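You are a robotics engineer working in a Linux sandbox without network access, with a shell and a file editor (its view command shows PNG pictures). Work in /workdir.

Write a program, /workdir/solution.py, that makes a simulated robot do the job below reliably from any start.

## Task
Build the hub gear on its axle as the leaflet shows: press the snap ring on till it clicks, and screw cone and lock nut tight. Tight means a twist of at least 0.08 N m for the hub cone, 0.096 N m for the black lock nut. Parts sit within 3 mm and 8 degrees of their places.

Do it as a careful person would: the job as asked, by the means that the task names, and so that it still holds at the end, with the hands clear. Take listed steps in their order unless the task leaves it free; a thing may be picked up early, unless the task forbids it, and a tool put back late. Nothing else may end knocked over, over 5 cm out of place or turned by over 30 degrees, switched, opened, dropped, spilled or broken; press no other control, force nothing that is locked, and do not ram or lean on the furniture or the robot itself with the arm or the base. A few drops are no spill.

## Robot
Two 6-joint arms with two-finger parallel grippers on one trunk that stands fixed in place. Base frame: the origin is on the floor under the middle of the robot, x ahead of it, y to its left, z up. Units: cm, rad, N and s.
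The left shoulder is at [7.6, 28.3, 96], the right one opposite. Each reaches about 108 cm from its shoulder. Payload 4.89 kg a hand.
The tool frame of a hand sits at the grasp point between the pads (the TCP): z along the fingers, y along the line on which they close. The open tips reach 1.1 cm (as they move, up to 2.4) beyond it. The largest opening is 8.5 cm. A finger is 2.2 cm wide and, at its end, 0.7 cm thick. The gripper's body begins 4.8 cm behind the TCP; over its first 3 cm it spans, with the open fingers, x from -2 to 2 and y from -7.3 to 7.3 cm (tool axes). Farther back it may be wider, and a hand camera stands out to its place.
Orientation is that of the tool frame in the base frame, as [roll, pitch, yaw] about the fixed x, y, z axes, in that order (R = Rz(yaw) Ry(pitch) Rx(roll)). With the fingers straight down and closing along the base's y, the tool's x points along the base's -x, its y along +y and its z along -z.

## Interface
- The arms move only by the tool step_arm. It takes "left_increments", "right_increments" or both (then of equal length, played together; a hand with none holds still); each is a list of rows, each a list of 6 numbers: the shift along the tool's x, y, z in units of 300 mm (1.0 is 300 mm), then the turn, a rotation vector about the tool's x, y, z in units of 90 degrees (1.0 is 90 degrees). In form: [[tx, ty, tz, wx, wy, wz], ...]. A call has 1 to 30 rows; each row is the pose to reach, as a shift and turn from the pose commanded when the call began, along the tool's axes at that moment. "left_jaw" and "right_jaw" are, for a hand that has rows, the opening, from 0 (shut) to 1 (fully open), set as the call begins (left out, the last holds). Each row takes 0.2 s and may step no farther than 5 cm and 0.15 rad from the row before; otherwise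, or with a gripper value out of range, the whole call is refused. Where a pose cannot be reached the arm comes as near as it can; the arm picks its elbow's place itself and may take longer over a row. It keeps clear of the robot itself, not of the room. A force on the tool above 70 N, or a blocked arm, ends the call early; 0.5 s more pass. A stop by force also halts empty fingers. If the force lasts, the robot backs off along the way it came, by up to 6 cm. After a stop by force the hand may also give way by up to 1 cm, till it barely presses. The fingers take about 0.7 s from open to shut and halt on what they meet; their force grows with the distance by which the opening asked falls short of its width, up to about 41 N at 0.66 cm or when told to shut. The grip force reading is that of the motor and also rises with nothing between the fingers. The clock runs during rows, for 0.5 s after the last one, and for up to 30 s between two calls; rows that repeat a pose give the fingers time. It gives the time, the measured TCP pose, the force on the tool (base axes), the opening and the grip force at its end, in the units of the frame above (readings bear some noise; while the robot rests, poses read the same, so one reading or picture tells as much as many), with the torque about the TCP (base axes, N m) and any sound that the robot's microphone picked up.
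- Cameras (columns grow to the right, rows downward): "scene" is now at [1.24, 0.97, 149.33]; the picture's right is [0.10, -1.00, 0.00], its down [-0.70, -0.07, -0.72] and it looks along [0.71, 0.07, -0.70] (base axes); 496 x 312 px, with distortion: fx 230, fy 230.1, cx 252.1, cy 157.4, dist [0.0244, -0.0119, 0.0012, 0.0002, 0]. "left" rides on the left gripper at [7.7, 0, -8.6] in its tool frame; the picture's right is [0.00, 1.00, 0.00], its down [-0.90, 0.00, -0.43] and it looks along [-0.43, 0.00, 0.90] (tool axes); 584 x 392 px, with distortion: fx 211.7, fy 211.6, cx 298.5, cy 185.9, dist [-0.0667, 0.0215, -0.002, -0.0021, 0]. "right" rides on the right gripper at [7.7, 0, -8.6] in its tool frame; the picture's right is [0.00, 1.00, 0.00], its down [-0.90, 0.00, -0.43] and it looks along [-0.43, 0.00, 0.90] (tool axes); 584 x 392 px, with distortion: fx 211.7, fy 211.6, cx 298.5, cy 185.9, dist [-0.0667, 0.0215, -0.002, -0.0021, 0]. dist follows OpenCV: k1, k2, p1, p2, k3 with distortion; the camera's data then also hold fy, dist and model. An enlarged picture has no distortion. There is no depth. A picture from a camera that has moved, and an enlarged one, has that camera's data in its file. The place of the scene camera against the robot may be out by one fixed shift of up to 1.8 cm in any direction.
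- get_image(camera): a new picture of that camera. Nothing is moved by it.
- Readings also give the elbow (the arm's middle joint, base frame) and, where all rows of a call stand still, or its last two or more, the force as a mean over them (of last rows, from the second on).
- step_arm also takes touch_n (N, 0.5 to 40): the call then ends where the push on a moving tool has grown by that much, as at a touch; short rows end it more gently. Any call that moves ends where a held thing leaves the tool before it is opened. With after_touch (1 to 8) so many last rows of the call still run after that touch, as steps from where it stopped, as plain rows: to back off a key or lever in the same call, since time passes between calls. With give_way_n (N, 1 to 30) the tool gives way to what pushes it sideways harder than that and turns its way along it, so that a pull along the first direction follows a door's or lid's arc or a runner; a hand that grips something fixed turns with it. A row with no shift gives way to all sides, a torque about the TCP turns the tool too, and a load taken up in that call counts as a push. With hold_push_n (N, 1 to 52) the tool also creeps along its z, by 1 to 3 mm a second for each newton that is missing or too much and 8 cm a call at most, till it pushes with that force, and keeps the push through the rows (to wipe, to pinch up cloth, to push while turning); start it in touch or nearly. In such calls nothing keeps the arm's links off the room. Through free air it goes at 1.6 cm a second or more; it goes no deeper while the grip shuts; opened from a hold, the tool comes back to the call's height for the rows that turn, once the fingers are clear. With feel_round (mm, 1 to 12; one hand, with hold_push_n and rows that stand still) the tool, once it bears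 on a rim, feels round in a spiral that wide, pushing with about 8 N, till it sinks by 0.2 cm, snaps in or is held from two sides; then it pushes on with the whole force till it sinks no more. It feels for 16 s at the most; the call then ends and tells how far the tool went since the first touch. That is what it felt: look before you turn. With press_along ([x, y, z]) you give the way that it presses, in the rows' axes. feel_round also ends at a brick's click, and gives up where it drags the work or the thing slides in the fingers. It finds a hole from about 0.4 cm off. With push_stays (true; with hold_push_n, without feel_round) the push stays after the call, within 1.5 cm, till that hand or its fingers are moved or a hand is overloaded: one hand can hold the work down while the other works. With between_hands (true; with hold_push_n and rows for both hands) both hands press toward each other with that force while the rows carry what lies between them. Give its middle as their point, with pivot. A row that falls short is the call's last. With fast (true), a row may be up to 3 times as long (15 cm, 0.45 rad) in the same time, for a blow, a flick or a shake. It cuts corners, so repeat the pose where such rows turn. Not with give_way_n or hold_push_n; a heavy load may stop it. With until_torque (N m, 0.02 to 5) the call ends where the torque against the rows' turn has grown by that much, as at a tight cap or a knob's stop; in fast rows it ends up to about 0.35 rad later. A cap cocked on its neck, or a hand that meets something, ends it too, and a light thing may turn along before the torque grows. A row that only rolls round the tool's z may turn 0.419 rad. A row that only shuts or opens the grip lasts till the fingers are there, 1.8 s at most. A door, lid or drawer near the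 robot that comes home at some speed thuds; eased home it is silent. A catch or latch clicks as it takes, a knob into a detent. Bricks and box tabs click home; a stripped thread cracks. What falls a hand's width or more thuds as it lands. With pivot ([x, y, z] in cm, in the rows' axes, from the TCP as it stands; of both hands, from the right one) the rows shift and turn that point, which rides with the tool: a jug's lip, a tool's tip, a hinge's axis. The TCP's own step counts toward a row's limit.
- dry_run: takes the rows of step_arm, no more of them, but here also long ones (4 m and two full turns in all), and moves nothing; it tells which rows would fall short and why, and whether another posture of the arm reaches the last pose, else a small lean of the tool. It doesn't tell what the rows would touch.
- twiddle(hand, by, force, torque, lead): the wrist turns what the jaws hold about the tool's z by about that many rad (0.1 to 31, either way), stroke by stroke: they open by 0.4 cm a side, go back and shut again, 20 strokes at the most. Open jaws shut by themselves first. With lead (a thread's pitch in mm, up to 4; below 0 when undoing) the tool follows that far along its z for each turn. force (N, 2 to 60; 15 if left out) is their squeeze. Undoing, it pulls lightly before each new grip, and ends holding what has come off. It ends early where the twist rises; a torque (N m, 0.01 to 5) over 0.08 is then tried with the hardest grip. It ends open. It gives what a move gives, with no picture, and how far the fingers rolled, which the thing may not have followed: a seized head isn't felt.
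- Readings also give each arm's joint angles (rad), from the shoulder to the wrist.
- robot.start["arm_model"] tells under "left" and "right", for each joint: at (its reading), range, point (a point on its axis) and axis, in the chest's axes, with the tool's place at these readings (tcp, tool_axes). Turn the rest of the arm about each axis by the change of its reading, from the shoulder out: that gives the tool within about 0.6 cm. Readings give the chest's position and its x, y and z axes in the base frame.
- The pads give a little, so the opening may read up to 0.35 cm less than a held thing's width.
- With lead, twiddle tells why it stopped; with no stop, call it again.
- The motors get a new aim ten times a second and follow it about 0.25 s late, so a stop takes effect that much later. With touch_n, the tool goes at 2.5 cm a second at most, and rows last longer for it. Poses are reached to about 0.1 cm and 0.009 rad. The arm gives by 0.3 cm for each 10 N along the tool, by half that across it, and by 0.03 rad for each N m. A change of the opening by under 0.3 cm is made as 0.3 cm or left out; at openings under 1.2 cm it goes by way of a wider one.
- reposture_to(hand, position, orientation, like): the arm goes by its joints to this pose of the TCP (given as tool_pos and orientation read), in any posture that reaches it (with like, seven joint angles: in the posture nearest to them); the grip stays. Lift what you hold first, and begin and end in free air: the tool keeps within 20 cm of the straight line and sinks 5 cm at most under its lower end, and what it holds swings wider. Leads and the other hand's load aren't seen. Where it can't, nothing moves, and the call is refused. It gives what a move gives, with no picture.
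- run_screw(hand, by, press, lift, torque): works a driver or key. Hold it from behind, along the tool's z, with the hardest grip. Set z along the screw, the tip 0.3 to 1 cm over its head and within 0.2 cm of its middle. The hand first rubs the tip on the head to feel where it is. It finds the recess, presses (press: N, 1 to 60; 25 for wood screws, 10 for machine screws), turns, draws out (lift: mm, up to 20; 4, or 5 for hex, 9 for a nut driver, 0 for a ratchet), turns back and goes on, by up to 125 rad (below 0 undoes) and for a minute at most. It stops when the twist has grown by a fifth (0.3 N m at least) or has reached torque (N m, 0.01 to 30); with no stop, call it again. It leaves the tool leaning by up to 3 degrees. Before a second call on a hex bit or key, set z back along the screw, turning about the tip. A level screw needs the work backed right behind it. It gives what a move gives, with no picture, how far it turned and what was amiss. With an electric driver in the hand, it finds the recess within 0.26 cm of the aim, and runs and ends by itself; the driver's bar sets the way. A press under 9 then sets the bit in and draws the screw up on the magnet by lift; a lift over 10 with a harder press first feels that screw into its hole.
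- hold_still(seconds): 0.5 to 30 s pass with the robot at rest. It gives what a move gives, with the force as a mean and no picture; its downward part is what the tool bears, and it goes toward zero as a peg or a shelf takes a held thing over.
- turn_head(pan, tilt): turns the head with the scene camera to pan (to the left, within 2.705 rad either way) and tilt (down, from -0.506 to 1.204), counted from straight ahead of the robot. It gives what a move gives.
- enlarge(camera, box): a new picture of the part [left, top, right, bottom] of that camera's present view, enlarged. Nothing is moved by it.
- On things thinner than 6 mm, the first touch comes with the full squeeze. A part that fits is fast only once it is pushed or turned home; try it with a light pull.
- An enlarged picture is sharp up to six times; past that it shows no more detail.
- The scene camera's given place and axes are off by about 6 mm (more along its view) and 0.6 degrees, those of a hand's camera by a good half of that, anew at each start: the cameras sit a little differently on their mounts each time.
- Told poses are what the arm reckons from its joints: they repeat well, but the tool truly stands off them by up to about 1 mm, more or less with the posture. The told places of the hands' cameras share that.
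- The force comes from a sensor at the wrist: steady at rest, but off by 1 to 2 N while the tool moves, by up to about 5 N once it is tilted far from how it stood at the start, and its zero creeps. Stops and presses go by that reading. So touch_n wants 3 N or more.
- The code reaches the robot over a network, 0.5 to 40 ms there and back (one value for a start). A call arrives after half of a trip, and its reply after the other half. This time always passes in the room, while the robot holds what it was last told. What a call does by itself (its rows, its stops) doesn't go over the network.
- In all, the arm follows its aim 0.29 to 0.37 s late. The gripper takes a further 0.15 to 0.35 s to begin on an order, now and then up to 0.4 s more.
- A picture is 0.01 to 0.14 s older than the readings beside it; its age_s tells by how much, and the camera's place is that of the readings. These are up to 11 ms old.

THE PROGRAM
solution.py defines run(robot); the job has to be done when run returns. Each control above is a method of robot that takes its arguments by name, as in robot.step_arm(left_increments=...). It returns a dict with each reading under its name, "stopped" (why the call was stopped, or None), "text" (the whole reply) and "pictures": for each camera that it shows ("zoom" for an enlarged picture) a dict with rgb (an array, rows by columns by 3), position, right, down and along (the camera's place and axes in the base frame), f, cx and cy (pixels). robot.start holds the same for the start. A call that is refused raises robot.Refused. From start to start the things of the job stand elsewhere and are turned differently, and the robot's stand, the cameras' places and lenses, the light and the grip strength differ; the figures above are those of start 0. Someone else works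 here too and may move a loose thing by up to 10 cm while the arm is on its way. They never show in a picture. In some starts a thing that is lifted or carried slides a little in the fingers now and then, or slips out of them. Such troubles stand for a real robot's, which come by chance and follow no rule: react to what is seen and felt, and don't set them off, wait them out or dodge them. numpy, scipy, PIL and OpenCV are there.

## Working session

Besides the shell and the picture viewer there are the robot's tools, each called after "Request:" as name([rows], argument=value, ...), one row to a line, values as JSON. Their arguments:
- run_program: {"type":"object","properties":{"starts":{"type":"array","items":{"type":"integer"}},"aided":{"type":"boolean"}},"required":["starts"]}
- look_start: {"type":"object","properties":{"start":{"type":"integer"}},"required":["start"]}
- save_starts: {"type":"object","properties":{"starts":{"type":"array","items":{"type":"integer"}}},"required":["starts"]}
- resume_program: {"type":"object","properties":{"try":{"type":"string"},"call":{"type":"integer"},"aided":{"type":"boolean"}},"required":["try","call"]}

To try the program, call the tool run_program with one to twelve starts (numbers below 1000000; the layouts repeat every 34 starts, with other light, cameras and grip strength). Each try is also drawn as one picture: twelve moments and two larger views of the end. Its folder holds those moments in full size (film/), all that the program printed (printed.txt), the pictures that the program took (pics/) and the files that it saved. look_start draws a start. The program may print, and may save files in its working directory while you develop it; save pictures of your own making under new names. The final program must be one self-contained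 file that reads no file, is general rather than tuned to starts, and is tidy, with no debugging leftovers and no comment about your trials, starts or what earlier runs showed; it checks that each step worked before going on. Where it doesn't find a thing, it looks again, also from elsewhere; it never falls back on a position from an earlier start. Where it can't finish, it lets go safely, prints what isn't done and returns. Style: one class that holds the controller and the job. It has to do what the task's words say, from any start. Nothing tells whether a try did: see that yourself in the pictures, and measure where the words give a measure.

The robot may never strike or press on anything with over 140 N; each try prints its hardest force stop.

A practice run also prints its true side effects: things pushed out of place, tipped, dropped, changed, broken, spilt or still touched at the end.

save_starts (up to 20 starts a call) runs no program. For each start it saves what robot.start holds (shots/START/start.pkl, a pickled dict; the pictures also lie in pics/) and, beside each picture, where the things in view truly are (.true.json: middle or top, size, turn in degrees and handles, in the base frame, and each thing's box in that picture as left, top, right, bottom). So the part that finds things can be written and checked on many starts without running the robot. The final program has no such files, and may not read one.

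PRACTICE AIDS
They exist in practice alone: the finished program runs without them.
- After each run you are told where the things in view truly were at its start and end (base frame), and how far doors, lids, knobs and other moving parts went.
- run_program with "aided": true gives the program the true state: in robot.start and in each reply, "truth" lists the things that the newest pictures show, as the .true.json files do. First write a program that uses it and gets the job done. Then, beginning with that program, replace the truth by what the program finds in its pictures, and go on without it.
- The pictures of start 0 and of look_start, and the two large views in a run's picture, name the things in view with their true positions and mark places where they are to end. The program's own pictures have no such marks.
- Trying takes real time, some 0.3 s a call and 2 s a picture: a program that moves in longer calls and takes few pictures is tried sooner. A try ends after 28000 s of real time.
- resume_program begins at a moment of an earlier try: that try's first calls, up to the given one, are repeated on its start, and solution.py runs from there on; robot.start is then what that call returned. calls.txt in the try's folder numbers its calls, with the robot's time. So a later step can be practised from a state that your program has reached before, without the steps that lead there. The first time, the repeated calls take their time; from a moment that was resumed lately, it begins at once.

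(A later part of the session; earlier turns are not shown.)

```bash
cd /workdir && cat src/f_motion.py src/g_sight.py
```

```text
# ---------------------------------------------------------------- the robot and the job

class HubBuilder:
    """Controls both arms and builds the hub. A step that did not work raises RuntimeError."""

    def __init__(self, robot):
        self.robot = robot
        self.reading = dict(robot.start)
        self.arm = {hand: self.arm_sizes(robot.start["arm_model"][hand]) for hand in HANDS}
        self.fix = {camera: np.eye(4) for camera in (*HANDS, "scene")}
        self.offset = {camera: np.zeros(3) for camera in (*HANDS, "scene")}
        self.mount = {hand: inverse(self.tool(hand)) @ told_camera(robot.start["pictures"][hand]) for hand in HANDS}
        self.aim = {hand: self.tool(hand) for hand in HANDS}
        self.aim_weight = dict.fromkeys(HANDS, 1)
        self.board = None
        self.fixed_points = furniture()
        self.where = {}
        self.built = []
        self.held = dict.fromkeys(HANDS)
        self.parked = set()

    # ------------------------------------------------------------ arms

    def arm_sizes(self, model):
        points, axis = np.array(model["point"]), np.array(model["axis"][1])
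        upper, lower, wrist = (np.linalg.norm(np.cross(points[b] - points[a], axis))
                               for a, b in ((1, 3), (3, 4), (4, 5)))
        tool_z = np.array(model["tool_axes"])[2]
        length = (np.array(model["tcp"]) - points[5]) @ tool_z
        return Record(base=points[0] + self.reading["chest position"], span=upper + lower, wrist=wrist,
                      side=(points[5] - points[0]) @ axis, tool=length, roll=model["range"][6][1])

    def posture(self, hand, T):
        """The reach that an arm has to spare at a pose, the roll of its last joint and its two wrist points."""
        arm, z = self.arm[hand], T[:3, 2]
        outer = T[:3, 3] - arm.tool * z - arm.base
        heading = np.arctan2(outer[1], outer[0]) - np.arcsin(arm.side / max(np.hypot(*outer[:2]), 20))
        s, c = np.sin(heading), np.cos(heading)
        link = unit([-z[2] * c, -z[2] * s, z[0] * c + z[1] * s])
        inner = outer - arm.wrist * link
        return Record(spare=arm.span - np.hypot(inner[0] * c + inner[1] * s, inner[2]),
                      roll=np.arctan2(link @ T[:3, 1], -link @ T[:3, 0]), outward=np.array([c, s, 0]),
                      wrists=arm.base + np.array([outer, inner]))

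    def spare(self, hand, *poses):
        """The least reach to spare at these poses; below 0 if one cannot be taken."""
        postures = [self.posture(hand, T) for T in poses]
        return min(p.spare if abs(p.roll) < self.arm[hand].roll - 0.12 else -1.0 for p in postures)

    def tool(self, hand):
        return pose(self.reading[f"{hand}_tool_pos"] + self.offset[hand],
                    Rotation.from_euler("xyz", self.reading[f"{hand}_orientation"]).as_rotvec())

    def opening(self, hand):
        return float(np.clip(self.reading[f"{hand}_gripper_width"], 0, OPEN))

    def force(self, hand):
        return np.array(self.reading[f"{hand}_contact_force"], float)

    def order(self, control, **arguments):
        reply = getattr(self.robot, control)(**arguments)
        self.reading.update(reply)
        return reply

    def follow(self, hand, poses, jaw=None, **options):
        """Leads a hand through poses, one a row; gives the last reply."""
        self.parked.discard(hand)
        if jaw is not None:
            options[f"{hand}_jaw"] = float(np.clip(jaw / OPEN, 0, 1))
        for first in range(0, len(poses), 30):
            rows = [self.aim[hand], *poses[first:first + 30]]
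            steps = [inverse(rows[0]) @ T for T in rows[1:]]
            options[f"{hand}_increments"] = [np.r_[T[:3, 3] / 30, turn_of(T) / (np.pi / 2)].tolist() for T in steps]
            reply = self.order("step_arm", **options)
            self.track_aim(hand, rows, reply["stopped"], {"hold_push_n", "give_way_n"} & set(options))
            if reply["stopped"]:
                break
        return reply

    def track_aim(self, hand, rows, stopped, yielded):
        """Keeps track of the commanded pose, from which the next rows count. Each move ends a little off it."""
        tool, aim = self.tool(hand), rows[-1]
        if stopped and "row's line" in stopped:
            between = [blend(a, b, share) for a, b in zip(rows, rows[1:]) for share in np.linspace(0, 1, 20)]
            aim = min(between, key=lambda T: apart(T, tool))
        elif stopped or yielded or apart(aim, tool) > 0.3 + 0.04 * np.linalg.norm(self.force(hand)):
            aim, self.aim_weight[hand] = tool, 1
        elif apart(rows[0], aim) > 0.5 and np.linalg.norm(self.force(hand)) < 2.5:
            self.aim_weight[hand] = min(self.aim_weight[hand] + 1, 15)
            aim = blend(aim, tool, 1 / self.aim_weight[hand])
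        self.aim[hand] = aim

    def line(self, hand, start, goal, step=3.0):
        """Poses from start to goal that end gently, keep within reach and roll the way the last joint can."""
        rolls = [self.posture(hand, T).roll for T in (start, goal)]
        swing = np.cross(start[:3, 2], goal[:3, 2])
        swing = unit(swing) * np.arctan2(np.linalg.norm(swing), start[:3, 2] @ goal[:3, 2])
        shift = goal[:3, 3] - start[:3, 3]
        turning = np.linalg.norm(swing) + abs(rolls[1] - rolls[0]) + np.linalg.norm(shift[:2]) / 60
        count = int(1.25 * max(np.linalg.norm(shift) / step, turning / 0.13)) + 2
        speeds = np.minimum(1, np.minimum(np.arange(1, count + 1) / 2, np.arange(count, 0, -1) / 3))
        poses = []
        for share in np.cumsum(speeds)[:-1] / speeds.sum():
            T = placed(pose(turn=swing * share) @ start, start[:3, 3] + shift * share)
            here = self.posture(hand, T)
            T = shifted(T, here.outward * min(here.spare - 0.3, 0))
            poses.append(T @ pose(turn=[0, 0, rolls[0] + (rolls[1] - rolls[0]) * share - here.roll]))
        return poses + [goal]

    def move(self, hand, goal, step=3.0, **options):
        return self.follow(hand, self.line(hand, self.aim[hand], goal, step), **options)

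    def set_jaw(self, hand, opening):
        self.follow(hand, [self.aim[hand]], jaw=opening)

    def obstacles(self, without=None):
        """Points on all that the hand must keep clear of."""
        return np.vstack([apply(self.board, self.fixed_points)]
                         + [apply(T, hull_points(PART[name].form.tubes))
                            for name, T in self.where.items() if name != without])

    def hand_boxes(self, opening, load=None):
        blocks = finger_blocks(opening) + HAND_BLOCKS
        if load:
            radius, height = load.part.form.radius, load.part.form.height
            blocks.append((load.pose @ pose([0, 0, height / 2]), np.array([radius, radius, height / 2])))
        return packed(blocks)

    def clearance(self, T, boxes, points):
        """How far the hand at a pose is from the points and from board and bench."""
        near = apply(inverse(T), points)
        near = near[((near > boxes.corners.min(0) - 3) & (near < boxes.corners.max(0) + 3)).all(1)]
        corners = apply(inverse(self.board) @ T, boxes.corners)
        return min(gap_to(boxes, near), (corners[:, 2] - ground(corners, 0.1)).min())

    def is_free(self, hand, poses, boxes, points, margin):
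        for T in poses:
            wrists = self.posture(hand, T).wrists
            if (self.clearance(T, boxes, points) < margin
                    or np.linalg.norm(points[:, None] - wrists, axis=2).min() < 7.0):
                return False
        return True

    def travel(self, hand, goal, jaw=None):
        """Brings a hand to a pose through free air, by the lowest way that is clear."""
        self.park(HANDS[1 - HANDS.index(hand)])
        start, points = self.aim[hand], self.obstacles()
        boxes = self.hand_boxes(max(self.opening(hand), jaw or 0), self.held[hand])
        margin = min(1.5, 0.8 * min(self.clearance(T, boxes, points) for T in (start, goal)))
        routes = [[]]
        for height, line in ((0, None), (9, None), (9, -3), (13, -3), (18, None), (19, -3), (22, -8)):
            a, b = (self.drawn_back(hand, T, max(height + self.board[2, 3], start[2, 3], goal[2, 3]), line)
                    for T in (start, goal))
            routes += [[b], [a], [a, b]]
        for route in routes:
            stops = [start, *route, goal]
            poses = [T for a, b in zip(stops, stops[1:]) if not np.allclose(a, b) for T in self.line(hand, a, b)]
            if self.is_free(hand, poses, boxes, points, margin):
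                break
        reply = self.follow(hand, poses + [goal], jaw=jaw)
        if reply["stopped"] or np.linalg.norm(self.tool(hand)[:3, 3] - goal[:3, 3]) > 1.0:
            raise RuntimeError(f"the {hand} hand did not get where it was sent")

    def drawn_back(self, hand, T, height, line=None):
        """A pose raised to a height, brought before a line on the board and into the arm's reach."""
        T = shifted(T, UP * (height - T[2, 3]))
        if line is not None:
            T = shifted(T, self.board[:3, 0] * min(line - apply(inverse(self.board), T[:3, 3])[0], 0))
        here = self.posture(hand, T)
        return shifted(T, here.outward * min(here.spare - 1.0, 0))

    def park(self, hand):
        """Takes a hand up and out to its own side."""
        if hand in self.parked:
            return
        start, side = self.aim[hand], np.sign(self.arm[hand].base[1])
        goal = placed(facing(0), self.arm[hand].base + [46, 6 * side, 10])
        stops = [start, self.drawn_back(hand, start, max(start[2, 3], goal[2, 3] - 9)), goal]
        self.follow(hand, [T for a, b in zip(stops, stops[1:]) for T in self.line(hand, a, b, 4.0)])
        self.parked.add(hand)

    # ------------------------------------------------------------ looking

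    def camera_pose(self, hand, T):
        return T @ self.mount[hand] @ self.fix[hand]

    def look(self, hand, point, radius):
        """An enlarged picture of what lies within radius of a point."""
        lens = self.robot.start["pictures"][hand]
        size = np.array(lens["rgb"].shape[1::-1], float)
        x, y, depth = apply(inverse(self.camera_pose(hand, self.tool(hand))), point)
        flat = np.array([x, y]) / depth
        half = size / 2 * np.clip(2 * lens["f"] * radius * (1 + 0.6 * flat @ flat) / depth / size[1], 1 / 6, 1)
        middle = lens["f"] * flat * (1 + lens["dist"][0] * min(flat @ flat, 1)) + [lens["cx"], lens["cy"]]
        middle = np.clip(middle, half, size - half)
        box = np.rint([*(middle - half), *(middle + half)]).astype(int).tolist()
        view = make_view(self.order("enlarge", camera=hand, box=box)["pictures"]["zoom"], self.fix[hand], self.offset[hand])
        blind_fingers(view, self.tool(hand), self.opening(hand))
        return view

    def view_from(self, hand, point, toward, distance, heading=None, lean=None):
        """Moves an empty hand so that its camera sees a point from about that direction and distance."""
        points, boxes, now = self.obstacles(), self.hand_boxes(OPEN), self.tool(hand)
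        roll = self.posture(hand, now).roll
        inward = unit((self.arm[hand].base - point) * [1, 1, 0])
        choices = []
        for turn in np.radians(np.arange(-180, 180, 20)):
            for tilt in (-0.4, -0.2, 0, 0.2, 0.4, 0.6):
                T = facing(turn, -tilt)
                camera = self.camera_pose(hand, T)
                for farther, aslant in ((0, 0), (4, 0), (0, 0.25), (9, 0), (4, 0.25), (4, 0.5), (9, 0.5), (14, 0.3)):
                    direction = unit(unit(toward) + aslant * inward)
                    x, y, depth = -direction @ camera[:3, :3]
                    if abs(x) > 0.5 * depth or not -0.6 * depth < y < (0.3 * depth - 0.8 * abs(x)):
                        continue
                    goal = shifted(T, point + direction * (distance + farther) - camera[:3, 3])
                    wish = (abs(self.posture(hand, goal).roll - roll) if heading is None
                            else 6 * abs(wrap(turn - heading)))
                    wish += abs(tilt) if lean is None else 8 * abs(tilt + lean)
                    choices.append((wish + 0.3 * farther + 8 * aslant + abs(x), len(choices), goal))
        for _, _, goal in sorted(choices):
            if (self.spare(hand, goal) > 0.8 and goal[2, 3] > self.board[2, 3] + 6
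                    and self.is_free(hand, [goal], boxes, points, 2.5)):
                return self.travel(hand, goal, jaw=OPEN)
        raise RuntimeError(f"the {hand} camera cannot get a view")

    def survey(self, hand):
        """Views of a hand's half of the board, some with the hand turned and leaning."""
        side, views, mounts = np.sign(self.arm[hand].base[1]), [], []
        spots = [(x, y * side, 0, None) for k, y in enumerate((28, 14, 0)) for x in (-11.5, -1.5, 8.5)[::(-1) ** k]]
        spots = spots[:6 + 3 * (side > 0)]
        spots += [(-6, 16 * side, heading * side, lean) for heading, lean in ((-1.4, 0), (1.3, 0.2), (2.6, -0.4))]
        for x, y, heading, lean in spots:
            point = apply(self.board, [x, y, 0])
            camera = self.camera_pose(hand, facing(heading, lean or 0))
            try:
                if lean is None:
                    self.view_from(hand, point, UP, 24, yaw_of(self.board))
                else:
                    self.view_from(hand, point, 0.15 * camera[:3, 1] - camera[:3, 2], 15, heading, lean)
            except RuntimeError:
                continue
            views.append(self.look(hand, point, 7))
            mounts.append(inverse(self.tool(hand)) @ views[-1].told)
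        if views:
            mean = np.mean(mounts, axis=0)
            self.mount[hand] = pose(mean[:3, 3], turn_of(mean))
        return views

    def calibrate(self, hand, views):
        """Finds how a hand's camera sits on its mount, from the parts on their pegs; gives the board's pose."""
        seen = []
        for view in views:
            for p in LANDMARKS:
                top = UP * p.form.height
                if in_sight(view, project(view, apply(self.board @ p.home, [top])))[0]:
                    score, T = locate([view], p.form, self.board @ p.home, [0.3, 0.3, 0.5, 0, 0, 0], 1.5)
                    if score > 0.45:
                        seen.append((view, apply(p.home, top), project(view, apply(T, top))))
        if len(seen) < 10:
            raise RuntimeError(f"the {hand} camera does not show the parts on their pegs")

        def board(x):
            return nudge(self.board, [*x[6:9], 0, 0, x[9]])

        def misses(x):
            rows = [pixels(view, apply(inverse(view.told @ pose(x[:3], x[3:6])) @ board(x), point)) - uv
                    for view, point, uv in seen]
            return np.r_[np.ravel(rows), x[:3] / 1.2, x[3:6] / 0.016]

        result = least_squares(misses, np.zeros(10), loss="soft_l1")
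        x = result.x
        self.log("calibrated", hand, x, len(seen), result.fun.std(), np.abs(result.fun).max())
        self.fix[hand] = pose(x[:3], x[3:6])
        for view in views:
            view.camera = view.told @ self.fix[hand]
        return board(x)
```

```bash
cd /workdir && cat src/h_job.py dev/hooks.py dev/exp1.py dev/exp3.py dev/build.sh dev/fake.py
```

```text
    # ------------------------------------------------------------ planning a grip

    def grips(self, part):
        """Ways to hold a part: (cost, pose of the tool in the part's frame)."""
        count = part.flats or 24
        tip, ways = tip_reach(part.width), []
        for degrees in (0, 5, -5, 10, -10, 16, -16, -23, -30, -37, -45, -55, 23, 30, 37, 45):
            lean = np.radians(degrees)
            corner = np.sign(lean) * PAD
            usual = corner * min(abs(lean) / 0.7, 0.7)
            for extra, offset in ((0, usual), (0.3, usual - 0.35), (0.5, usual + 0.35), (3, -0.3 * corner)):
                if abs(offset) > 0.85:
                    continue
                cost = extra + 3 * abs(lean) + 12 * max(lean - 0.15, 0)
                for k in range(count):
                    G = pose([0, 0, part.low]) @ facing(2 * np.pi * k / count, lean) @ pose([-offset, 0, -tip])
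                    ways.append((cost, G))
        return sorted(ways, key=lambda way: way[0])

    def seat_poses(self, part):
        """The poses in which a part may end."""
        base = self.board
        if part.guide == "planet carrier" or part.name == "clutch":
            carrier = self.where["planet carrier"]
            base = pose([*carrier[:2, 3], self.board[2, 3]], UP * yaw_of(carrier))
        count = part.form.fold if part.form.fold > 1 or part.name == "snap ring" else 16
        return [base @ part.seat @ pose(turn=UP * 2 * np.pi * k / count) for k in range(count)]

    def over_axle(self, part, seat, gap):
        """The pose of a part above its seat with its underside that far over the axle's end."""
        return shifted(seat, UP * (self.board[2, 3] + AXLE_TOP + gap - seat[2, 3]))

    def let_go_height(self, tool_at_seat, boxes, points):
        """How far above its seat a part must be let go for the hand to stay clear."""
        points = points[np.hypot(*(points - self.board[:3, 3])[:, :2].T) < 32]
        lowest = None
        for rise in (9, 7, 5.5, 4.5, 3.5, 3, 2.5, 2.1, 1.8, 1.5, 1.3, 1.1, 0.9, 0.7, 0.55, 0.4, 0.3, 0.2, 0.1, 0):
            if self.clearance(shifted(tool_at_seat, UP * rise), boxes, points) < 0.07:
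                break
            lowest = rise
        return lowest

    def plan(self, part, T):
        """The best hand, grip and seat for a part that lies at T, or None."""
        points = self.obstacles(without=part.name)
        wide, narrow = self.hand_boxes(part.width + 1.0), self.hand_boxes(part.width + 0.4)
        best = None
        for cost, G in self.grips(part):
            if best and cost >= best.cost:
                break
            take = T @ G
            for hand in HANDS:
                spare = self.spare(hand, take, shifted(take, UP * 3.5))
                own = cost + 0.15 * abs(self.posture(hand, take).roll) + 0.3 * (hand in self.parked)
                if spare < 0.5 or (best and own >= best.cost):
                    continue
                if not self.is_free(hand, [shifted(take, UP * h) for h in (0, 1.2, 3.5)], wide, points, 0.08):
                    break
                for seat in self.seat_poses(part):
                    put = seat @ G
                    least = min(spare, self.spare(hand, put, self.over_axle(part, seat, 1.6) @ G))
                    total = own + 0.15 * abs(self.posture(hand, put).roll) + 0.6 * max(2.5 - least, 0)
                    if least < 0.5 or (best and total >= best.cost):
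                        continue
                    drop = self.let_go_height(put, narrow, points)
                    if drop is not None and drop < 2.6 and not (best and total + 0.5 * drop >= best.cost):
                        best = Record(cost=total + 0.5 * drop, hand=hand, grip=G, seat=seat, drop=drop, spare=least)
        return best

    # ------------------------------------------------------------ taking and fitting a part

    def take(self, part, plan):
        hand, T = plan.hand, self.where[part.name]
        self.travel(hand, shifted(T @ plan.grip, UP * 3.5), jaw=min(part.width + 2.5, OPEN))
        view = self.look(hand, apply(T, UP * part.form.height / 2), part.form.radius + 0.6)
        score, T2 = locate([view], part.form, T, [0.3, 0.3, 0, 0, 0, 0.05 * bool(part.form.fold)])
        self.note("pre " + part.name, view, part.form, T2, score, (inverse(T) @ T2)[:3, 3])
        T = T2
        take = T @ plan.grip
        self.move(hand, shifted(take, UP * (part.form.height - part.low + 0.5)), jaw=part.width + 1.0)
        reply = self.move(hand, take, touch_n=6)
        self.log("down", reply["stopped"], (inverse(take) @ self.tool(hand))[:3, 3], self.force(hand))
        self.set_jaw(hand, 0)
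        self.log("grip", self.opening(hand), self.reading[f"{hand}_grip_force"], (inverse(take) @ self.tool(hand))[:3, 3], self.force(hand))
        self.held[hand] = Record(part=part, pose=inverse(self.tool(hand)) @ T)
        del self.where[part.name]
        self.move(hand, shifted(self.tool(hand), UP * 3.5), step=0.8)
        self.see_held(hand)

    def see_held(self, hand):
        load = self.held[hand]
        form, tool = load.part.form, self.tool(hand)
        guess = tool @ load.pose
        view = self.look(hand, apply(guess, UP * form.height / 2), form.radius + 0.5)
        score, T = locate([view], form, guess, [0.3, 0.3, 0.03, 0.02, 0.02, 0.1 * bool(form.fold)])
        self.note("held " + load.part.name, view, form, T, score, (inverse(guess) @ T)[:3, 3], np.degrees(turn_of(inverse(guess) @ T)), self.truth(load.part))
        load.pose = inverse(tool) @ T

    def see_guide(self, hand, part, seat):
        """Looks at what a held part is to go onto; gives the seat, corrected."""
        load = self.held[hand]
        above = self.over_axle(part, seat, 1.6) @ inverse(load.pose)
        form, T = (AXLE, self.board) if part.guide == "axle" else (PART[part.guide].form, self.where[part.guide])
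        others = [(PART[name].form, self.where[name]) for name in self.built if name != part.guide]
        others += [(AXLE, self.board)] * (part.guide != "axle")
        middle = apply(T, UP * (form.height - 1.0))
        points, boxes = self.obstacles(), self.hand_boxes(self.opening(hand), load)
        choices = []
        for distance in (0, 1.5, 3, 4.5, 6):
            for offset in around(distance, np.arange(12 if distance else 1) * np.pi / 6):
                goal = shifted(above, [*offset, 0])
                if self.spare(hand, goal) < 0.4 or not self.is_free(hand, [goal], boxes, points, 0.5):
                    continue
                camera = self.camera_pose(hand, goal)
                trial = Record(f=100.0, centre=np.array([130.0, 85.0]), size=np.array([260, 170]), camera=camera,
                               blind=np.zeros((170, 260), np.uint8),
                               screens=[(part.form, goal @ load.pose)])
                blind_fingers(trial, goal, self.opening(hand))
                relative = inverse(camera) @ T
                share = len(outline(trial, form, relative)[0]) / len(seen_edges(form, inverse(relative)[:3, 3]))
                slant = np.arccos(unit(camera[:3, 3] - middle)[2])
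                choices.append((4 * (1 - share) + abs(slant - 0.33) + 0.03 * distance, len(choices), goal))
        self.travel(hand, min(choices)[2])
        self.see_held(hand)
        view = self.look(hand, middle, max(form.radius + 0.6, 1.8))
        view.screens = others + [(part.form, self.tool(hand) @ load.pose)]
        score, found = locate([view], form, T, [0.1, 0.1, 0.03, 0, 0, 0.1 * bool(form.fold)], 0.2)
        self.note("guide " + part.guide, view, form, found, score, (inverse(T) @ found)[:3, 3], np.degrees(turn_of(inverse(T) @ found)))
        if part.guide == "planet carrier":
            return found @ inverse(T) @ seat
        return placed(seat, [*found[:2, 3], seat[2, 3]])

    def lower(self, part, plan):
        hand = plan.hand
        seat = self.see_guide(hand, part, plan.seat)
        hold = inverse(self.held[hand].pose)
        self.move(hand, self.over_axle(part, seat, 1.0) @ hold)
        drop = self.let_go_height(seat @ hold, self.hand_boxes(part.width + 0.4), self.obstacles())
        stages = [self.over_axle(part, seat, 0.15), self.over_axle(part, seat, -0.6), shifted(seat, UP * 2.0), shifted(seat, UP * (drop + 0.05))]
        self.move(hand, stages[0] @ hold)
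        self.log("aligned", (inverse(stages[0] @ hold) @ self.tool(hand))[:3, 3], self.force(hand), "drop", drop)
        if part.flats == 6:
            return seat
        for stage in stages[1:]:
            reply = self.move(hand, stage @ hold, step=0.3 if stage is not stages[2] else 0.5, touch_n=4)
            self.log("  stage", reply["stopped"], self.tool(hand)[:3, 3] - (stage @ hold)[:3, 3], self.force(hand), self.truth(part))
            if reply["stopped"]:
                self.note("stuck", self.look(hand, stage[:3, 3], 3), part.form, self.tool(hand) @ self.held[hand].pose, 0)
                if self.tool(hand)[2, 3] - (seat @ hold)[2, 3] < drop + 0.5: break
                self.snapshot("stuck")
                reply = self.follow(hand, [self.tool(hand)] * 2, hold_push_n=5, feel_round=3)
                self.log("  felt", self.tool(hand)[:3, 3] - (seat @ hold)[:3, 3], self.force(hand), self.truth(part))
                break
        return seat

    def release(self, part, hand, seat):
        self.set_jaw(hand, part.width + 0.4)
        self.log("released", self.opening(hand), self.force(hand), self.reading.get("sound"))
        self.held[hand] = None
        tool = self.tool(hand)
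        self.move(hand, shifted(tool, UP * (self.board[2, 3] + AXLE_TOP + 4.0 - tool[2, 3])), step=1.5)
        self.where[part.name] = seat
        self.built.append(part.name)


import pickle, time, traceback, json
np.set_printoptions(suppress=True, linewidth=200, precision=3)
class Dev(HubBuilder):
    n = 0
    def __init__(self, robot):
        self.lf = open('log.txt', 'w'); self.cf = open('replies.txt', 'w'); self.calls = 0; self.t0 = time.time(); self.true = {}
        for c in ('left', 'right', 'scene'):
            if c not in robot.start.setdefault('pictures', {}):
                r = robot.get_image(camera=c); robot.start['pictures'][c] = r['pictures'][c]
        if 'left_tool_pos' not in robot.start:
            robot.start.update({k: v for k, v in robot.hold_still(seconds=0.5).items() if k != 'pictures'})
        super().__init__(robot)
    def log(self, *a):
        print('[%d %.0fs %.0fr]' % (self.calls, self.reading['clock'], time.time() - self.t0), *[round(float(x), 3) if isinstance(x, (float, np.floating)) else x for x in a], file=self.lf, flush=True)
    def order(self, control, **a):
        r = super().order(control, **a); self.calls += 1
        print('##', self.calls, control, {k: (v if 'incr' not in k else (len(v), np.round(v[-1], 4).tolist())) for k, v in a.items()}, '\n' + r['text'], file=self.cf, flush=True)
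        odd = [l for l in r['text'].split('\n') if not l.startswith(('clock', 'left_', 'right_', 'chest', 'head', 'left joints', 'right joints')) and 'times; it has' not in l]
        if odd: self.log('   >>', control, odd)
        return r
    def note(self, name, view, form, T, score, *more):
        self.n += 1; fn = '%03d_%s' % (self.n, name.replace(' ', '_'))
        self.log(fn, score, *more)
        ok, png = cv2.imencode('.png', view.rgb)
        pickle.dump(dict(png=png, f=view.f, centre=view.centre, told=view.told, camera=view.camera, blind=cv2.imencode('.png', view.blind)[1], screens=[(vars(f), t) for f, t in view.screens], form=vars(form) if form else None, T=T, board=self.board, score=score, truth=self.reading.get('truth'), reading={k: v for k, v in self.reading.items() if k.startswith(('left_', 'right_'))}), open(fn + '.pkl', 'wb'))
    def true_pose(self, part):
        c = [t for t in self.reading.get('truth', []) if part.name.startswith(t['name']) and (t['name'] == 'planet gear' or t['name'] == part.name)]
        if not c: return None
        return c[min(int(part.name[-1]) - 1, len(c) - 1)] if part.name[-1].isdigit() else c[0]
    def truth(self, part):
        t = self.true_pose(part)
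        if t is None: return ''
        return 'TRUE %s z %s yaw %.0f tilt %s' % (apply(inverse(self.board), t['centre'])[:2].round(2), np.round(np.array(t['foot_top_z']) - 75.2, 1), wrap(t['yaw'] + 90 - np.degrees(yaw_of(self.board)), 360), t['tilt'])
    def snapshot(self, tag):
        self.log('STATE', tag)
        d = dict(offset={k: v.tolist() for k, v in self.offset.items()}, mount={k: v.tolist() for k, v in self.mount.items()}, fix={k: v.tolist() for k, v in self.fix.items()}, board=self.board.tolist(), where={k: v.tolist() for k, v in self.where.items()}, built=self.built, parked=list(self.parked), calls=self.calls,
                 held={h: l and (l.part.name, l.pose.tolist()) for h, l in self.held.items()})
        open('state_%d.txt' % self.calls, 'w').write(repr(d))
    def restore(self, d):
        self.fix = {k: np.array(v) for k, v in d['fix'].items()}; self.board = np.array(d['board']); self.where = {k: np.array(v) for k, v in d['where'].items()}
        self.mount = {k: np.array(v) for k, v in d['mount'].items()}
        self.offset = {k: np.array(v) for k, v in d['offset'].items()}
        self.built = d['built']; self.parked = set(d['parked']); self.calls = d['calls']
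        self.held = {h: l and Record(part=PART[l[0]], pose=np.array(l[1])) for h, l in d['held'].items()}
    def true_board(self):
        s = self
        A = np.array([p.home[:2, 3] for p in LANDMARKS if s.true_pose(p)]); Q = np.array([s.true_pose(p)['centre'][:2] for p in LANDMARKS if s.true_pose(p)])
        a = A - A.mean(0); b = Q - Q.mean(0); th = np.arctan2((a[:, 0] * b[:, 1] - a[:, 1] * b[:, 0]).sum(), (a * b).sum())
        return pose([*Q.mean(0), 75.2], UP * th) @ pose([*-A.mean(0), 0])

def run(robot):
    s = Dev(robot)
    def true_where(p, t):
        return pose([*t['centre'][:2], t['foot_top_z'][0]], UP * np.radians(t['yaw'] + 90))
    try:
        if STATE: s.restore(STATE)
        else:
            s.board = s.true_board()
            first = {p.name: s.true_pose(p) for p in PARTS}
            s.board = s.calibrate('right', s.survey('right'))
            P = apply(s.board, [-14.86, -11.79, -0.3])
            for d in ((0, 0, 1), (-.6, 0, 1), (-.3, .55, 1), (-.8, -.8, 1), (0, -1, 1), (0.6, 0, 1)):
                s.view_from('right', P, d, 12); s.note('cone', s.look('right', P, 1.8), None, None, 0)
            seen = s.calibrate('left', s.survey('left')); s.offset['left'] = (s.board - seen)[:3, 3]
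            for p in PARTS:
                s.where[p.name] = true_where(p, first[p.name]) if any(p is q for q in LOOSE) and first[p.name] else s.board @ p.home
        for p in PARTS[len(s.built):16]:
          for attempt in range(3):
            s.snapshot(p.name)
            plan = s.plan(p, s.where[p.name]); s.log('PLAN', p.name, plan.hand, plan.cost, 'lean', 180 - np.degrees(lean_of(plan.grip)), 'drop', plan.drop, 'spare', plan.spare)
            try:
                s.take(p, plan)
                seat = s.lower(p, plan)
                break
            except RuntimeError as e:
                s.log(e); s.held[plan.hand] = None; s.park(plan.hand); s.order('get_image', camera='scene'); t = s.true_pose(p); s.log(t)
                assert t['tilt'] < 5
                s.where[p.name] = true_where(p, t)
          s.snapshot('before release')
          s.release(p, plan.hand, seat)
          s.view_from(plan.hand, seat[:3, 3], unit(s.camera_pose(plan.hand, s.tool(plan.hand))[:3, 3] - seat[:3, 3]) * [1.5, 1.5, 1], 16)
          v = s.look(plan.hand, seat[:3, 3], 3.5); v.screens = [(AXLE, s.board)] + [(PART[n].form, s.where[n]) for n in s.built[:-1]]
          m, T = locate([v], p.form, seat, [.05, .05, .5, .03, .03, .1 * bool(p.form.fold)])
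          s.note('after ' + p.name, v, p.form, T, m, (inverse(seat) @ T)[:3, 3], np.degrees(turn_of(inverse(seat) @ T)), s.truth(p))
          t = s.true_pose(p)
          if t: assert abs(t['foot_top_z'][0] - seat[2, 3]) < 0.7
        s.snapshot('end')
    except Exception:
        s.log(traceback.format_exc())

def run(robot):
    s = Dev(robot); h = 'right'
    try:
        s.restore(STATE)
        def z(): return apply(inverse(s.board), (s.tool(h) @ s.held[h].pose)[:3, 3])
        ring = s.tool(h) @ s.held[h].pose; s.held[h] = None; p = PART['snap ring']
        s.set_jaw(h, 4.9)
        A = placed(facing(np.arctan2(-s.aim[h][1, 0], -s.aim[h][0, 0])), ring[:3, 3] + UP * (0.4 + tip_reach(3.6)))
        s.move(h, shifted(A, UP * .5)); s.log('up')
        s.set_jaw(h, 3.6); s.log(s.opening(h))
        r = s.move(h, shifted(A, UP * -.1), touch_n=4); s.log('touch', (s.tool(h) - A)[:3, 3], s.force(h))
        for f in (25, 37, 50):
            r = s.follow(h, [s.aim[h]] * 3, hold_push_n=f); s.log('press', f, (s.tool(h) - A)[:3, 3], s.force(h), s.opening(h), [k for k in r if not k.startswith(('left', 'right'))])
            if 'click' in r['text']: break
        s.move(h, shifted(A, UP * 6)); s.log('up', (s.tool(h) - A)[:3, 3], s.force(h))
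        s.where[p.name] = s.board @ p.seat; s.built.append(p.name)
        for d in ((-1, -.3, 1), (-.3, -1, 1.5)):
            s.view_from(h, apply(s.board, UP * 10), d, 12); v = s.look(h, apply(s.board, UP * 10), 3); v.screens = [(AXLE, s.board)]
            m, T = settle([v], p.form, s.board @ p.seat, [.05, .05, .5, .03, .03, .1], reaches=(20, 20, 12, 12) + WIDE); s.note('snap', v, p.form, T, m, (inverse(s.board) @ T)[:3, 3])
        p = PART['hub cone']; C = np.array([[0.7073, -0.179, -0.6839, -14.2242], [0.2307, 0.9729, -0.0161, -11.6838], [0.6682, -0.1464, 0.7294, -0.7693], [0.0, 0.0, 0.0, 1.0]])
        T = s.board @ pose(C[:3, 3], turn_of(C)); del s.where[p.name]
        Gs = [pose([0, 0, .8]) @ facing(k * np.pi / 3) @ pose([0, 0, -tip_reach(1.6)]) for k in range(6)]
        for G in Gs: s.log(s.clearance(T @ G, s.hand_boxes(2.6), s.obstacles()), s.posture(h, T @ G).roll)
        G = max(Gs, key=lambda G: s.clearance(T @ G, s.hand_boxes(2.6), s.obstacles()) - .01 * abs(s.posture(h, T @ G).roll))
        s.travel(h, T @ G @ pose([0, 0, -3]), jaw=2.8)
        v = s.look(h, T[:3, 3], 1.8); m, T2 = locate([v], p.form, T, [.1, .1, .1, .03, .03, .03]); s.note('pre', v, p.form, T2, m, (T2 - T)[:3, 3]); T = T2
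        s.move(h, T @ G, touch_n=6); s.set_jaw(h, 0); s.log('grip', s.opening(h), s.force(h))
        s.held[h] = Record(part=p, pose=inverse(s.tool(h)) @ T)
        s.move(h, shifted(s.aim[h] @ pose([0, 0, -2]), UP * 2)); s.see_held(h); s.log(s.held[h].pose)
        seat = min(s.seat_poses(p), key=lambda S: abs(s.posture(h, S @ G).roll))
        s.lower(p, Record(hand=h, seat=seat))
        s.snapshot('over')
        r = s.move(h, shifted(s.aim[h], -UP * 3.1), step=.4, touch_n=7); s.log('down', z(), s.force(h))
        s.note('cone', s.look(h, apply(s.board, UP * 12), 3), p.form, s.tool(h) @ s.held[h].pose, 0)
        s.snapshot('end')
    except Exception:
        s.log(traceback.format_exc())
#!/bin/bash
# build.sh main.py [statefile]
cd /workdir
cat src/[a-y]_*.py dev/hooks.py > solution.py
if [ -n "$2" ]; then echo "STATE = $(cat $2)" >> solution.py; else echo "STATE = None" >> solution.py; fi
cat $1 >> solution.py
python3 -m py_compile solution.py
# offline HubBuilder with a fake robot
exec(open('/workdir/dev/rep.py').read())
exec(''.join(open(f).read() for f in sorted(glob.glob('/workdir/src/[f-y]_*.py'))))
def builder(start,state=None):
    s=HubBuilder(Record(start=pickle.load(open(f'/workdir/shots/{start%34}/start.pkl','rb')))); s.log=print; s.note=lambda *a:None
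    if state:
        d=eval(open(state).read())
        for k in ('fix','where','mount','offset'): setattr(s,k,{a:np.array(b) for a,b in d[k].items()})
        s.board=np.array(d['board']); s.stand=np.array(d.get('stand',d['board'])); s.built=d['built']; s.parked=set(d['parked'])
    return s
```

View /workdir/start0/pics/000_scene.png

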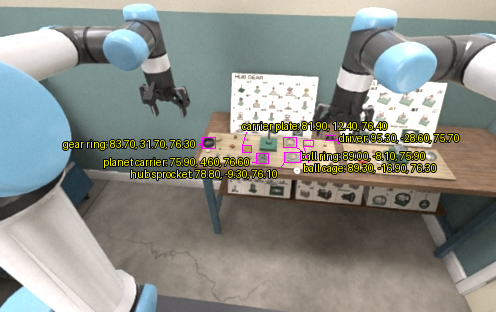

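```bash
cd /workdir && ls runs runs/007_start11 | head -150; cat dev/off.py dev/show.py dev/rep.py dev/ed.py; cat runs/010*/log.txt | tail -40
```

```text
runs:
003_start0
004_start18
005_start11
006_start11
007_start11
008_start11
009_start11
010_start11

runs/007_start11:
001_cone.pkl
002_cone.pkl
003_cone.pkl
004_cone.pkl
005_cone.pkl
006_cone.pkl
007_pre_planet_carrier.pkl
008_held_planet_carrier.pkl
009_held_planet_carrier.pkl
010_guide_axle.pkl
011_stuck.pkl
012_after_planet_carrier.pkl
013_pre_sun_gear.pkl
014_held_sun_gear.pkl
015_held_sun_gear.pkl
016_guide_axle.pkl
017_stuck.pkl
018_after_sun_gear.pkl
019_pre_planet_gear_1.pkl
020_held_planet_gear_1.pkl
021_held_planet_gear_1.pkl
022_guide_planet_carrier.pkl
023_after_planet_gear_1.pkl
024_pre_planet_gear_2.pkl
025_held_planet_gear_2.pkl
026_held_planet_gear_2.pkl
027_guide_planet_carrier.pkl
028_stuck.pkl
029_after_planet_gear_2.pkl
030_pre_planet_gear_3.pkl
031_held_planet_gear_3.pkl
032_held_planet_gear_3.pkl
033_guide_planet_carrier.pkl
034_stuck.pkl
035_after_planet_gear_3.pkl
036_pre_planet_gear_4.pkl
037_held_planet_gear_4.pkl
038_held_planet_gear_4.pkl
039_guide_planet_carrier.pkl
040_after_planet_gear_4.pkl
041_pre_carrier_plate.pkl
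042_held_carrier_plate.pkl
043_held_carrier_plate.pkl
044_guide_planet_carrier.pkl
045_stuck.pkl
046_after_carrier_plate.pkl
047_pre_gear_ring.pkl
048_held_gear_ring.pkl
049_held_gear_ring.pkl
050_guide_carrier_plate.pkl
051_after_gear_ring.pkl
052_pre_clutch.pkl
053_held_clutch.pkl
054_held_clutch.pkl
055_guide_axle.pkl
056_after_clutch.pkl
057_pre_clutch_spring.pkl
058_held_clutch_spring.pkl
059_held_clutch_spring.pkl
060_guide_axle.pkl
061_after_clutch_spring.pkl
062_pre_spring_collar.pkl
063_held_spring_collar.pkl
064_held_spring_collar.pkl
065_guide_axle.pkl
066_after_spring_collar.pkl
067_pre_ball_ring.pkl
068_held_ball_ring.pkl
069_held_ball_ring.pkl
070_guide_gear_ring.pkl
071_stuck.pkl
072_after_ball_ring.pkl
073_pre_ball_cage.pkl
074_held_ball_cage.pkl
075_held_ball_cage.pkl
076_guide_ball_ring.pkl
077_stuck.pkl
078_after_ball_cage.pkl
079_pre_driver.pkl
080_held_driver.pkl
081_held_driver.pkl
082_guide_ball_cage.pkl
083_stuck.pkl
084_after_driver.pkl
085_pre_hub_sprocket.pkl
086_held_hub_sprocket.pkl
087_held_hub_sprocket.pkl
088_guide_driver.pkl
089_stuck.pkl
090_after_hub_sprocket.pkl
091_pre_snap_ring.pkl
092_held_snap_ring.pkl
093_held_snap_ring.pkl
094_guide_driver.pkl
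095_stuck.pkl
096_after_snap_ring.pkl
calls.txt
film
film.png
log.txt
pics
printed.txt
replies.txt
solution.py
state_103.txt
state_104.txt
state_108.txt
state_128.txt
state_132.txt
state_151.txt
state_152.txt
state_156.txt
state_175.txt
state_176.txt
state_180.txt
state_200.txt
state_204.txt
state_222.txt
state_223.txt
state_227.txt
state_248.txt
state_252.txt
state_271.txt
state_275.txt
state_295.txt
state_299.txt
state_319.txt
state_323.txt
state_344.txt
state_348.txt
state_367.txt
state_371.txt
state_390.txt
state_394.txt
state_413.txt
state_417.txt
state_436.txt
state_440.txt
state_61.txt
import glob,json,sys,os,time
for f in sorted(glob.glob('/workdir/src/[a-e]_*.py')): exec(compile(open(f).read(),f,'exec'))
np.set_printoptions(suppress=True,linewidth=170,precision=3)
def load(p,fix=np.eye(4)):
    d=json.load(open(p+'.json')); d['rgb']=cv2.imread(p+'.png')[:,:,::-1]
    v=make_view(d,fix,np.zeros(3)); v.meta=d; v.name=p.split('/')[-1]; return v
def draw(v,items,edges=False,scale=1,crop=None):
    im=cv2.resize(np.ascontiguousarray(v.rgb[:,:,::-1]),None,fx=scale,fy=scale,interpolation=cv2.INTER_CUBIC)
    P=lambda p:tuple(np.rint((p+.5)*scale-.5).astype(int))
    if edges:
        for p in v.points: cv2.circle(im,P(p),0,(255,255,0),-1)
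    for form,T in items:
        _,uv,an=outline(v,form,inverse(v.camera)@T); _,ok=nearest_edges(v,uv,an,1.5)
        for p,o in zip(uv,ok): cv2.circle(im,P(p),1 if scale>1 else 0,(0,255,0) if o else (0,0,255),-1)
    if crop:
        form,T=items[0]; m=apply(T,[0,0,form.height/2]); c=project(v,m)
        r=1.25*np.hypot(form.radius,form.height/2)*v.f/apply(inverse(v.camera),m)[2]
        k=crop/(2*r)
        im=cv2.warpAffine(np.ascontiguousarray(v.rgb[:,:,::-1]),np.array([[k,0,crop/2-k*c[0]],[0,k,crop/2-k*c[1]]]),(crop,crop),flags=cv2.INTER_LINEAR)
        for form,T in items:
            _,uv,an=outline(v,form,inverse(v.camera)@T); _,ok=nearest_edges(v,uv,an,1.5)
            for p,o in zip(uv,ok):
                q=np.rint((p-c)*k+crop/2).astype(int); cv2.rectangle(im,tuple(q),tuple(q+(crop>250)),(0,255,0) if o else (0,0,255),-1)
    return im
def tile(ims,cols,out='/workdir/pics/m.png',labels=None):
    H=max(i.shape[0] for i in ims);W=max(i.shape[1] for i in ims); rows=(len(ims)+cols-1)//cols
    o=np.zeros((rows*H,cols*W,3),np.uint8)
    for k,i in enumerate(ims):
        o[k//cols*H:k//cols*H+i.shape[0],k%cols*W:k%cols*W+i.shape[1]]=i
        if labels: cv2.putText(o,labels[k],(k%cols*W+2,k//cols*H+12),0,0.42,(0,255,255),1,cv2.LINE_AA)
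    cv2.imwrite(out,o)
def ortho(v,T,half,size=440,grid=None,halfy=None):
    """plane z=0 of frame T; x up the page is T's x, right is -y"""
    hy=halfy or half; k=size/(2*half); W=int(2*hy*k)
    a,b=np.meshgrid(hy-(np.arange(W)+.5)/k,half-(np.arange(size)+.5)/k)
    uv=project(v,apply(T,np.stack([b,a,0*a],-1))).astype(np.float32)
    g=cv2.remap(np.ascontiguousarray(v.rgb[:,:,::-1]),uv[...,0],uv[...,1],cv2.INTER_LINEAR)
    g=(255*(g/255.)**.75).astype(np.uint8)
    if grid:
        for t in np.arange(-int(hy/grid),int(hy/grid)+1)*grid:
            u=min(W-1,int((hy-t)*k)); g[::5,u]=(255,255,0); cv2.putText(g,'%g'%round(t,2),(u-8,size-3),0,.35,(255,255,255))
        for t in np.arange(-int(half/grid),int(half/grid)+1)*grid:
            u=min(size-1,int((half-t)*k)); g[u,::5]=(255,255,0); cv2.putText(g,'%g'%round(t,2),(0,u+4),0,.35,(255,255,255))
    return g
def tri(obs):
    A=np.zeros((3,3));b=np.zeros(3)
    for v,uv in obs:
        d=unit(v.camera[:3,:3]@np.r_[(np.array(uv)-v.centre)/v.f,1]); M=np.eye(3)-np.outer(d,d); A+=M; b+=M@v.camera[:3,3]
    return np.linalg.solve(A,b)
import pickle
def loadp(f):
    d=pickle.load(open(f,'rb')); rgb=cv2.imdecode(d['png'],1); pts,an=find_edges(rgb)
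    v=Record(rgb=rgb,f=d['f'],centre=d['centre'],size=np.array(rgb.shape[1::-1]),told=d['told'],camera=d['camera'],points=pts,angles=an,blind=cv2.imdecode(d['blind'],0),screens=[(Record(**a),t) for a,t in d['screens']],trees={},maps={},name=os.path.basename(f)[:-4],meta=d)
    return v,(Record(**d['form']) if d['form'] else None),d['T']
exec(open('/workdir/dev/off.py').read())
# show.py cols scale files
ims=[];lab=[];k=float(sys.argv[2])
for f in sys.argv[3:]:
    v,form,T=loadp(f); im=cv2.resize(np.ascontiguousarray(v.rgb[:,:,::-1]),None,fx=k,fy=k,interpolation=cv2.INTER_AREA if k<1 else cv2.INTER_CUBIC)
    cs,_=cv2.findContours(cv2.resize(v.blind,None,fx=k,fy=k),cv2.RETR_LIST,cv2.CHAIN_APPROX_SIMPLE); cv2.drawContours(im,cs,-1,(255,128,0),1)
    if form is not None and T is not None:
        _,uv,an=outline(v,form,inverse(v.camera)@T); _,ok=nearest_edges(v,uv,an,1.5)
        for p,o in zip(uv,ok): cv2.circle(im,tuple(np.rint((p+.5)*k-.5).astype(int)),0 if k<1.3 else 1,(0,255,0) if o else (0,0,255),-1)
    ims.append(im); lab.append(v.name+' %.2f'%v.meta['score'])
tile(ims,int(sys.argv[1]),labels=lab)
exec(open('/workdir/dev/off.py').read())
import re
def replies(run):
    out=[]
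    for blk in open(run+'/replies.txt').read().split('## ')[1:]:
        L=blk.strip().split('\n'); n,c,a=L[0].split(' ',2); d=dict(n=int(n),control=c,args=eval(a),other=[])
        for l in L[1:]:
            k,_,v=l.partition(': ')
            try: d[k]=eval(v)
            except Exception: d['other'].append(l)
        out.append(d)
    return out
def tool(d,h): return pose(d[h+'_tool_pos'],Rotation.from_euler('xyz',d[h+'_orientation']).as_rotvec())
def sub(f,a,b):
    f='/workdir/'+f; s=open(f).read(); assert a in s,(f,a); open(f,'w').write(s.replace(a,b))
def cut(f,a,b,new):
    f='/workdir/'+f; s=open(f).read(); i=s.index(a); j=s.index(b,i+1) if b else len(s); open(f,'w').write(s[:i]+new+s[j:])
[438 784s 24r] up
[439 786s 24r] 3.64
[440 787s 38r]    >> step_arm ["stopped in row 2 (right hand): the force on the tool changed by as much as was asked; the commanded pose now lies on the row's line, as far along as the tool got"]
[440 787s 38r] touch [ 0.072 -0.02  -0.001] [-0.2  0.7  0.7]
[441 789s 79r] press 25 [ 0.102  0.04  -0.051] [-3.5 -1.1 22.5] 3.72 ['stopped', 'text', 'clock', 'chest position', 'chest axes', 'head pan, tilt', 'truth', 'pictures']
[442 790s 111r]    >> step_arm ['heard: snap']
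[442 790s 111r] press 37 [ 0.102  0.06  -0.101] [-4.1 -0.5 35.2] 3.44 ['stopped', 'text', 'clock', 'chest position', 'chest axes', 'head pan, tilt', 'heard', 'truth', 'pictures']
[443 791s 152r] press 50 [ 0.122  0.1   -0.121] [-7.1 -1.4 49.9] 3.48 ['stopped', 'text', 'clock', 'chest position', 'chest axes', 'head pan, tilt', 'truth', 'pictures']
[444 792s 178r]    >> step_arm ['stopped in row 4 (right hand): the held thing left the tool; the commanded pose is now the measured one']
[444 792s 178r] up [-0.048 -0.15   3.269] [-0.4  0.4  0. ]
[446 794s 180r] 001_snap 0.438 [-0.013 -0.012  9.817]
[448 797s 182r] 002_snap 0.881 [0.158 0.026 9.845]
[448 797s 182r] 0.01 0.057
[448 797s 182r] -0.52 -0.99
[448 797s 182r] -0.498 -2.037
[448 797s 182r] 0.01 -3.084
[448 797s 182r] -0.52 2.152
[448 797s 182r] -0.498 1.105
[449 800s 248r]    >> step_arm ['stops so far: 1, the hardest at 88 N', 'stopped in row 11 (right hand): the force on the tool passed its limit at 88 N (the readings are from after the stop); the commanded pose is now the measured one']
[449 800s 248r] Traceback (most recent call last):
  File "solution.py", line 1110, in run
    s.travel(h, T @ G @ pose([0, 0, -3]), jaw=2.8)
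    ~~~~~~~~^^^^^^^^^^^^^^^^^^^^^^^^^^^^^^^^^^^^^^
  File "solution.py", line 753, in travel
    raise RuntimeError(f"the {hand} hand did not get where it was sent")
RuntimeError: the right hand did not get where it was sent
```

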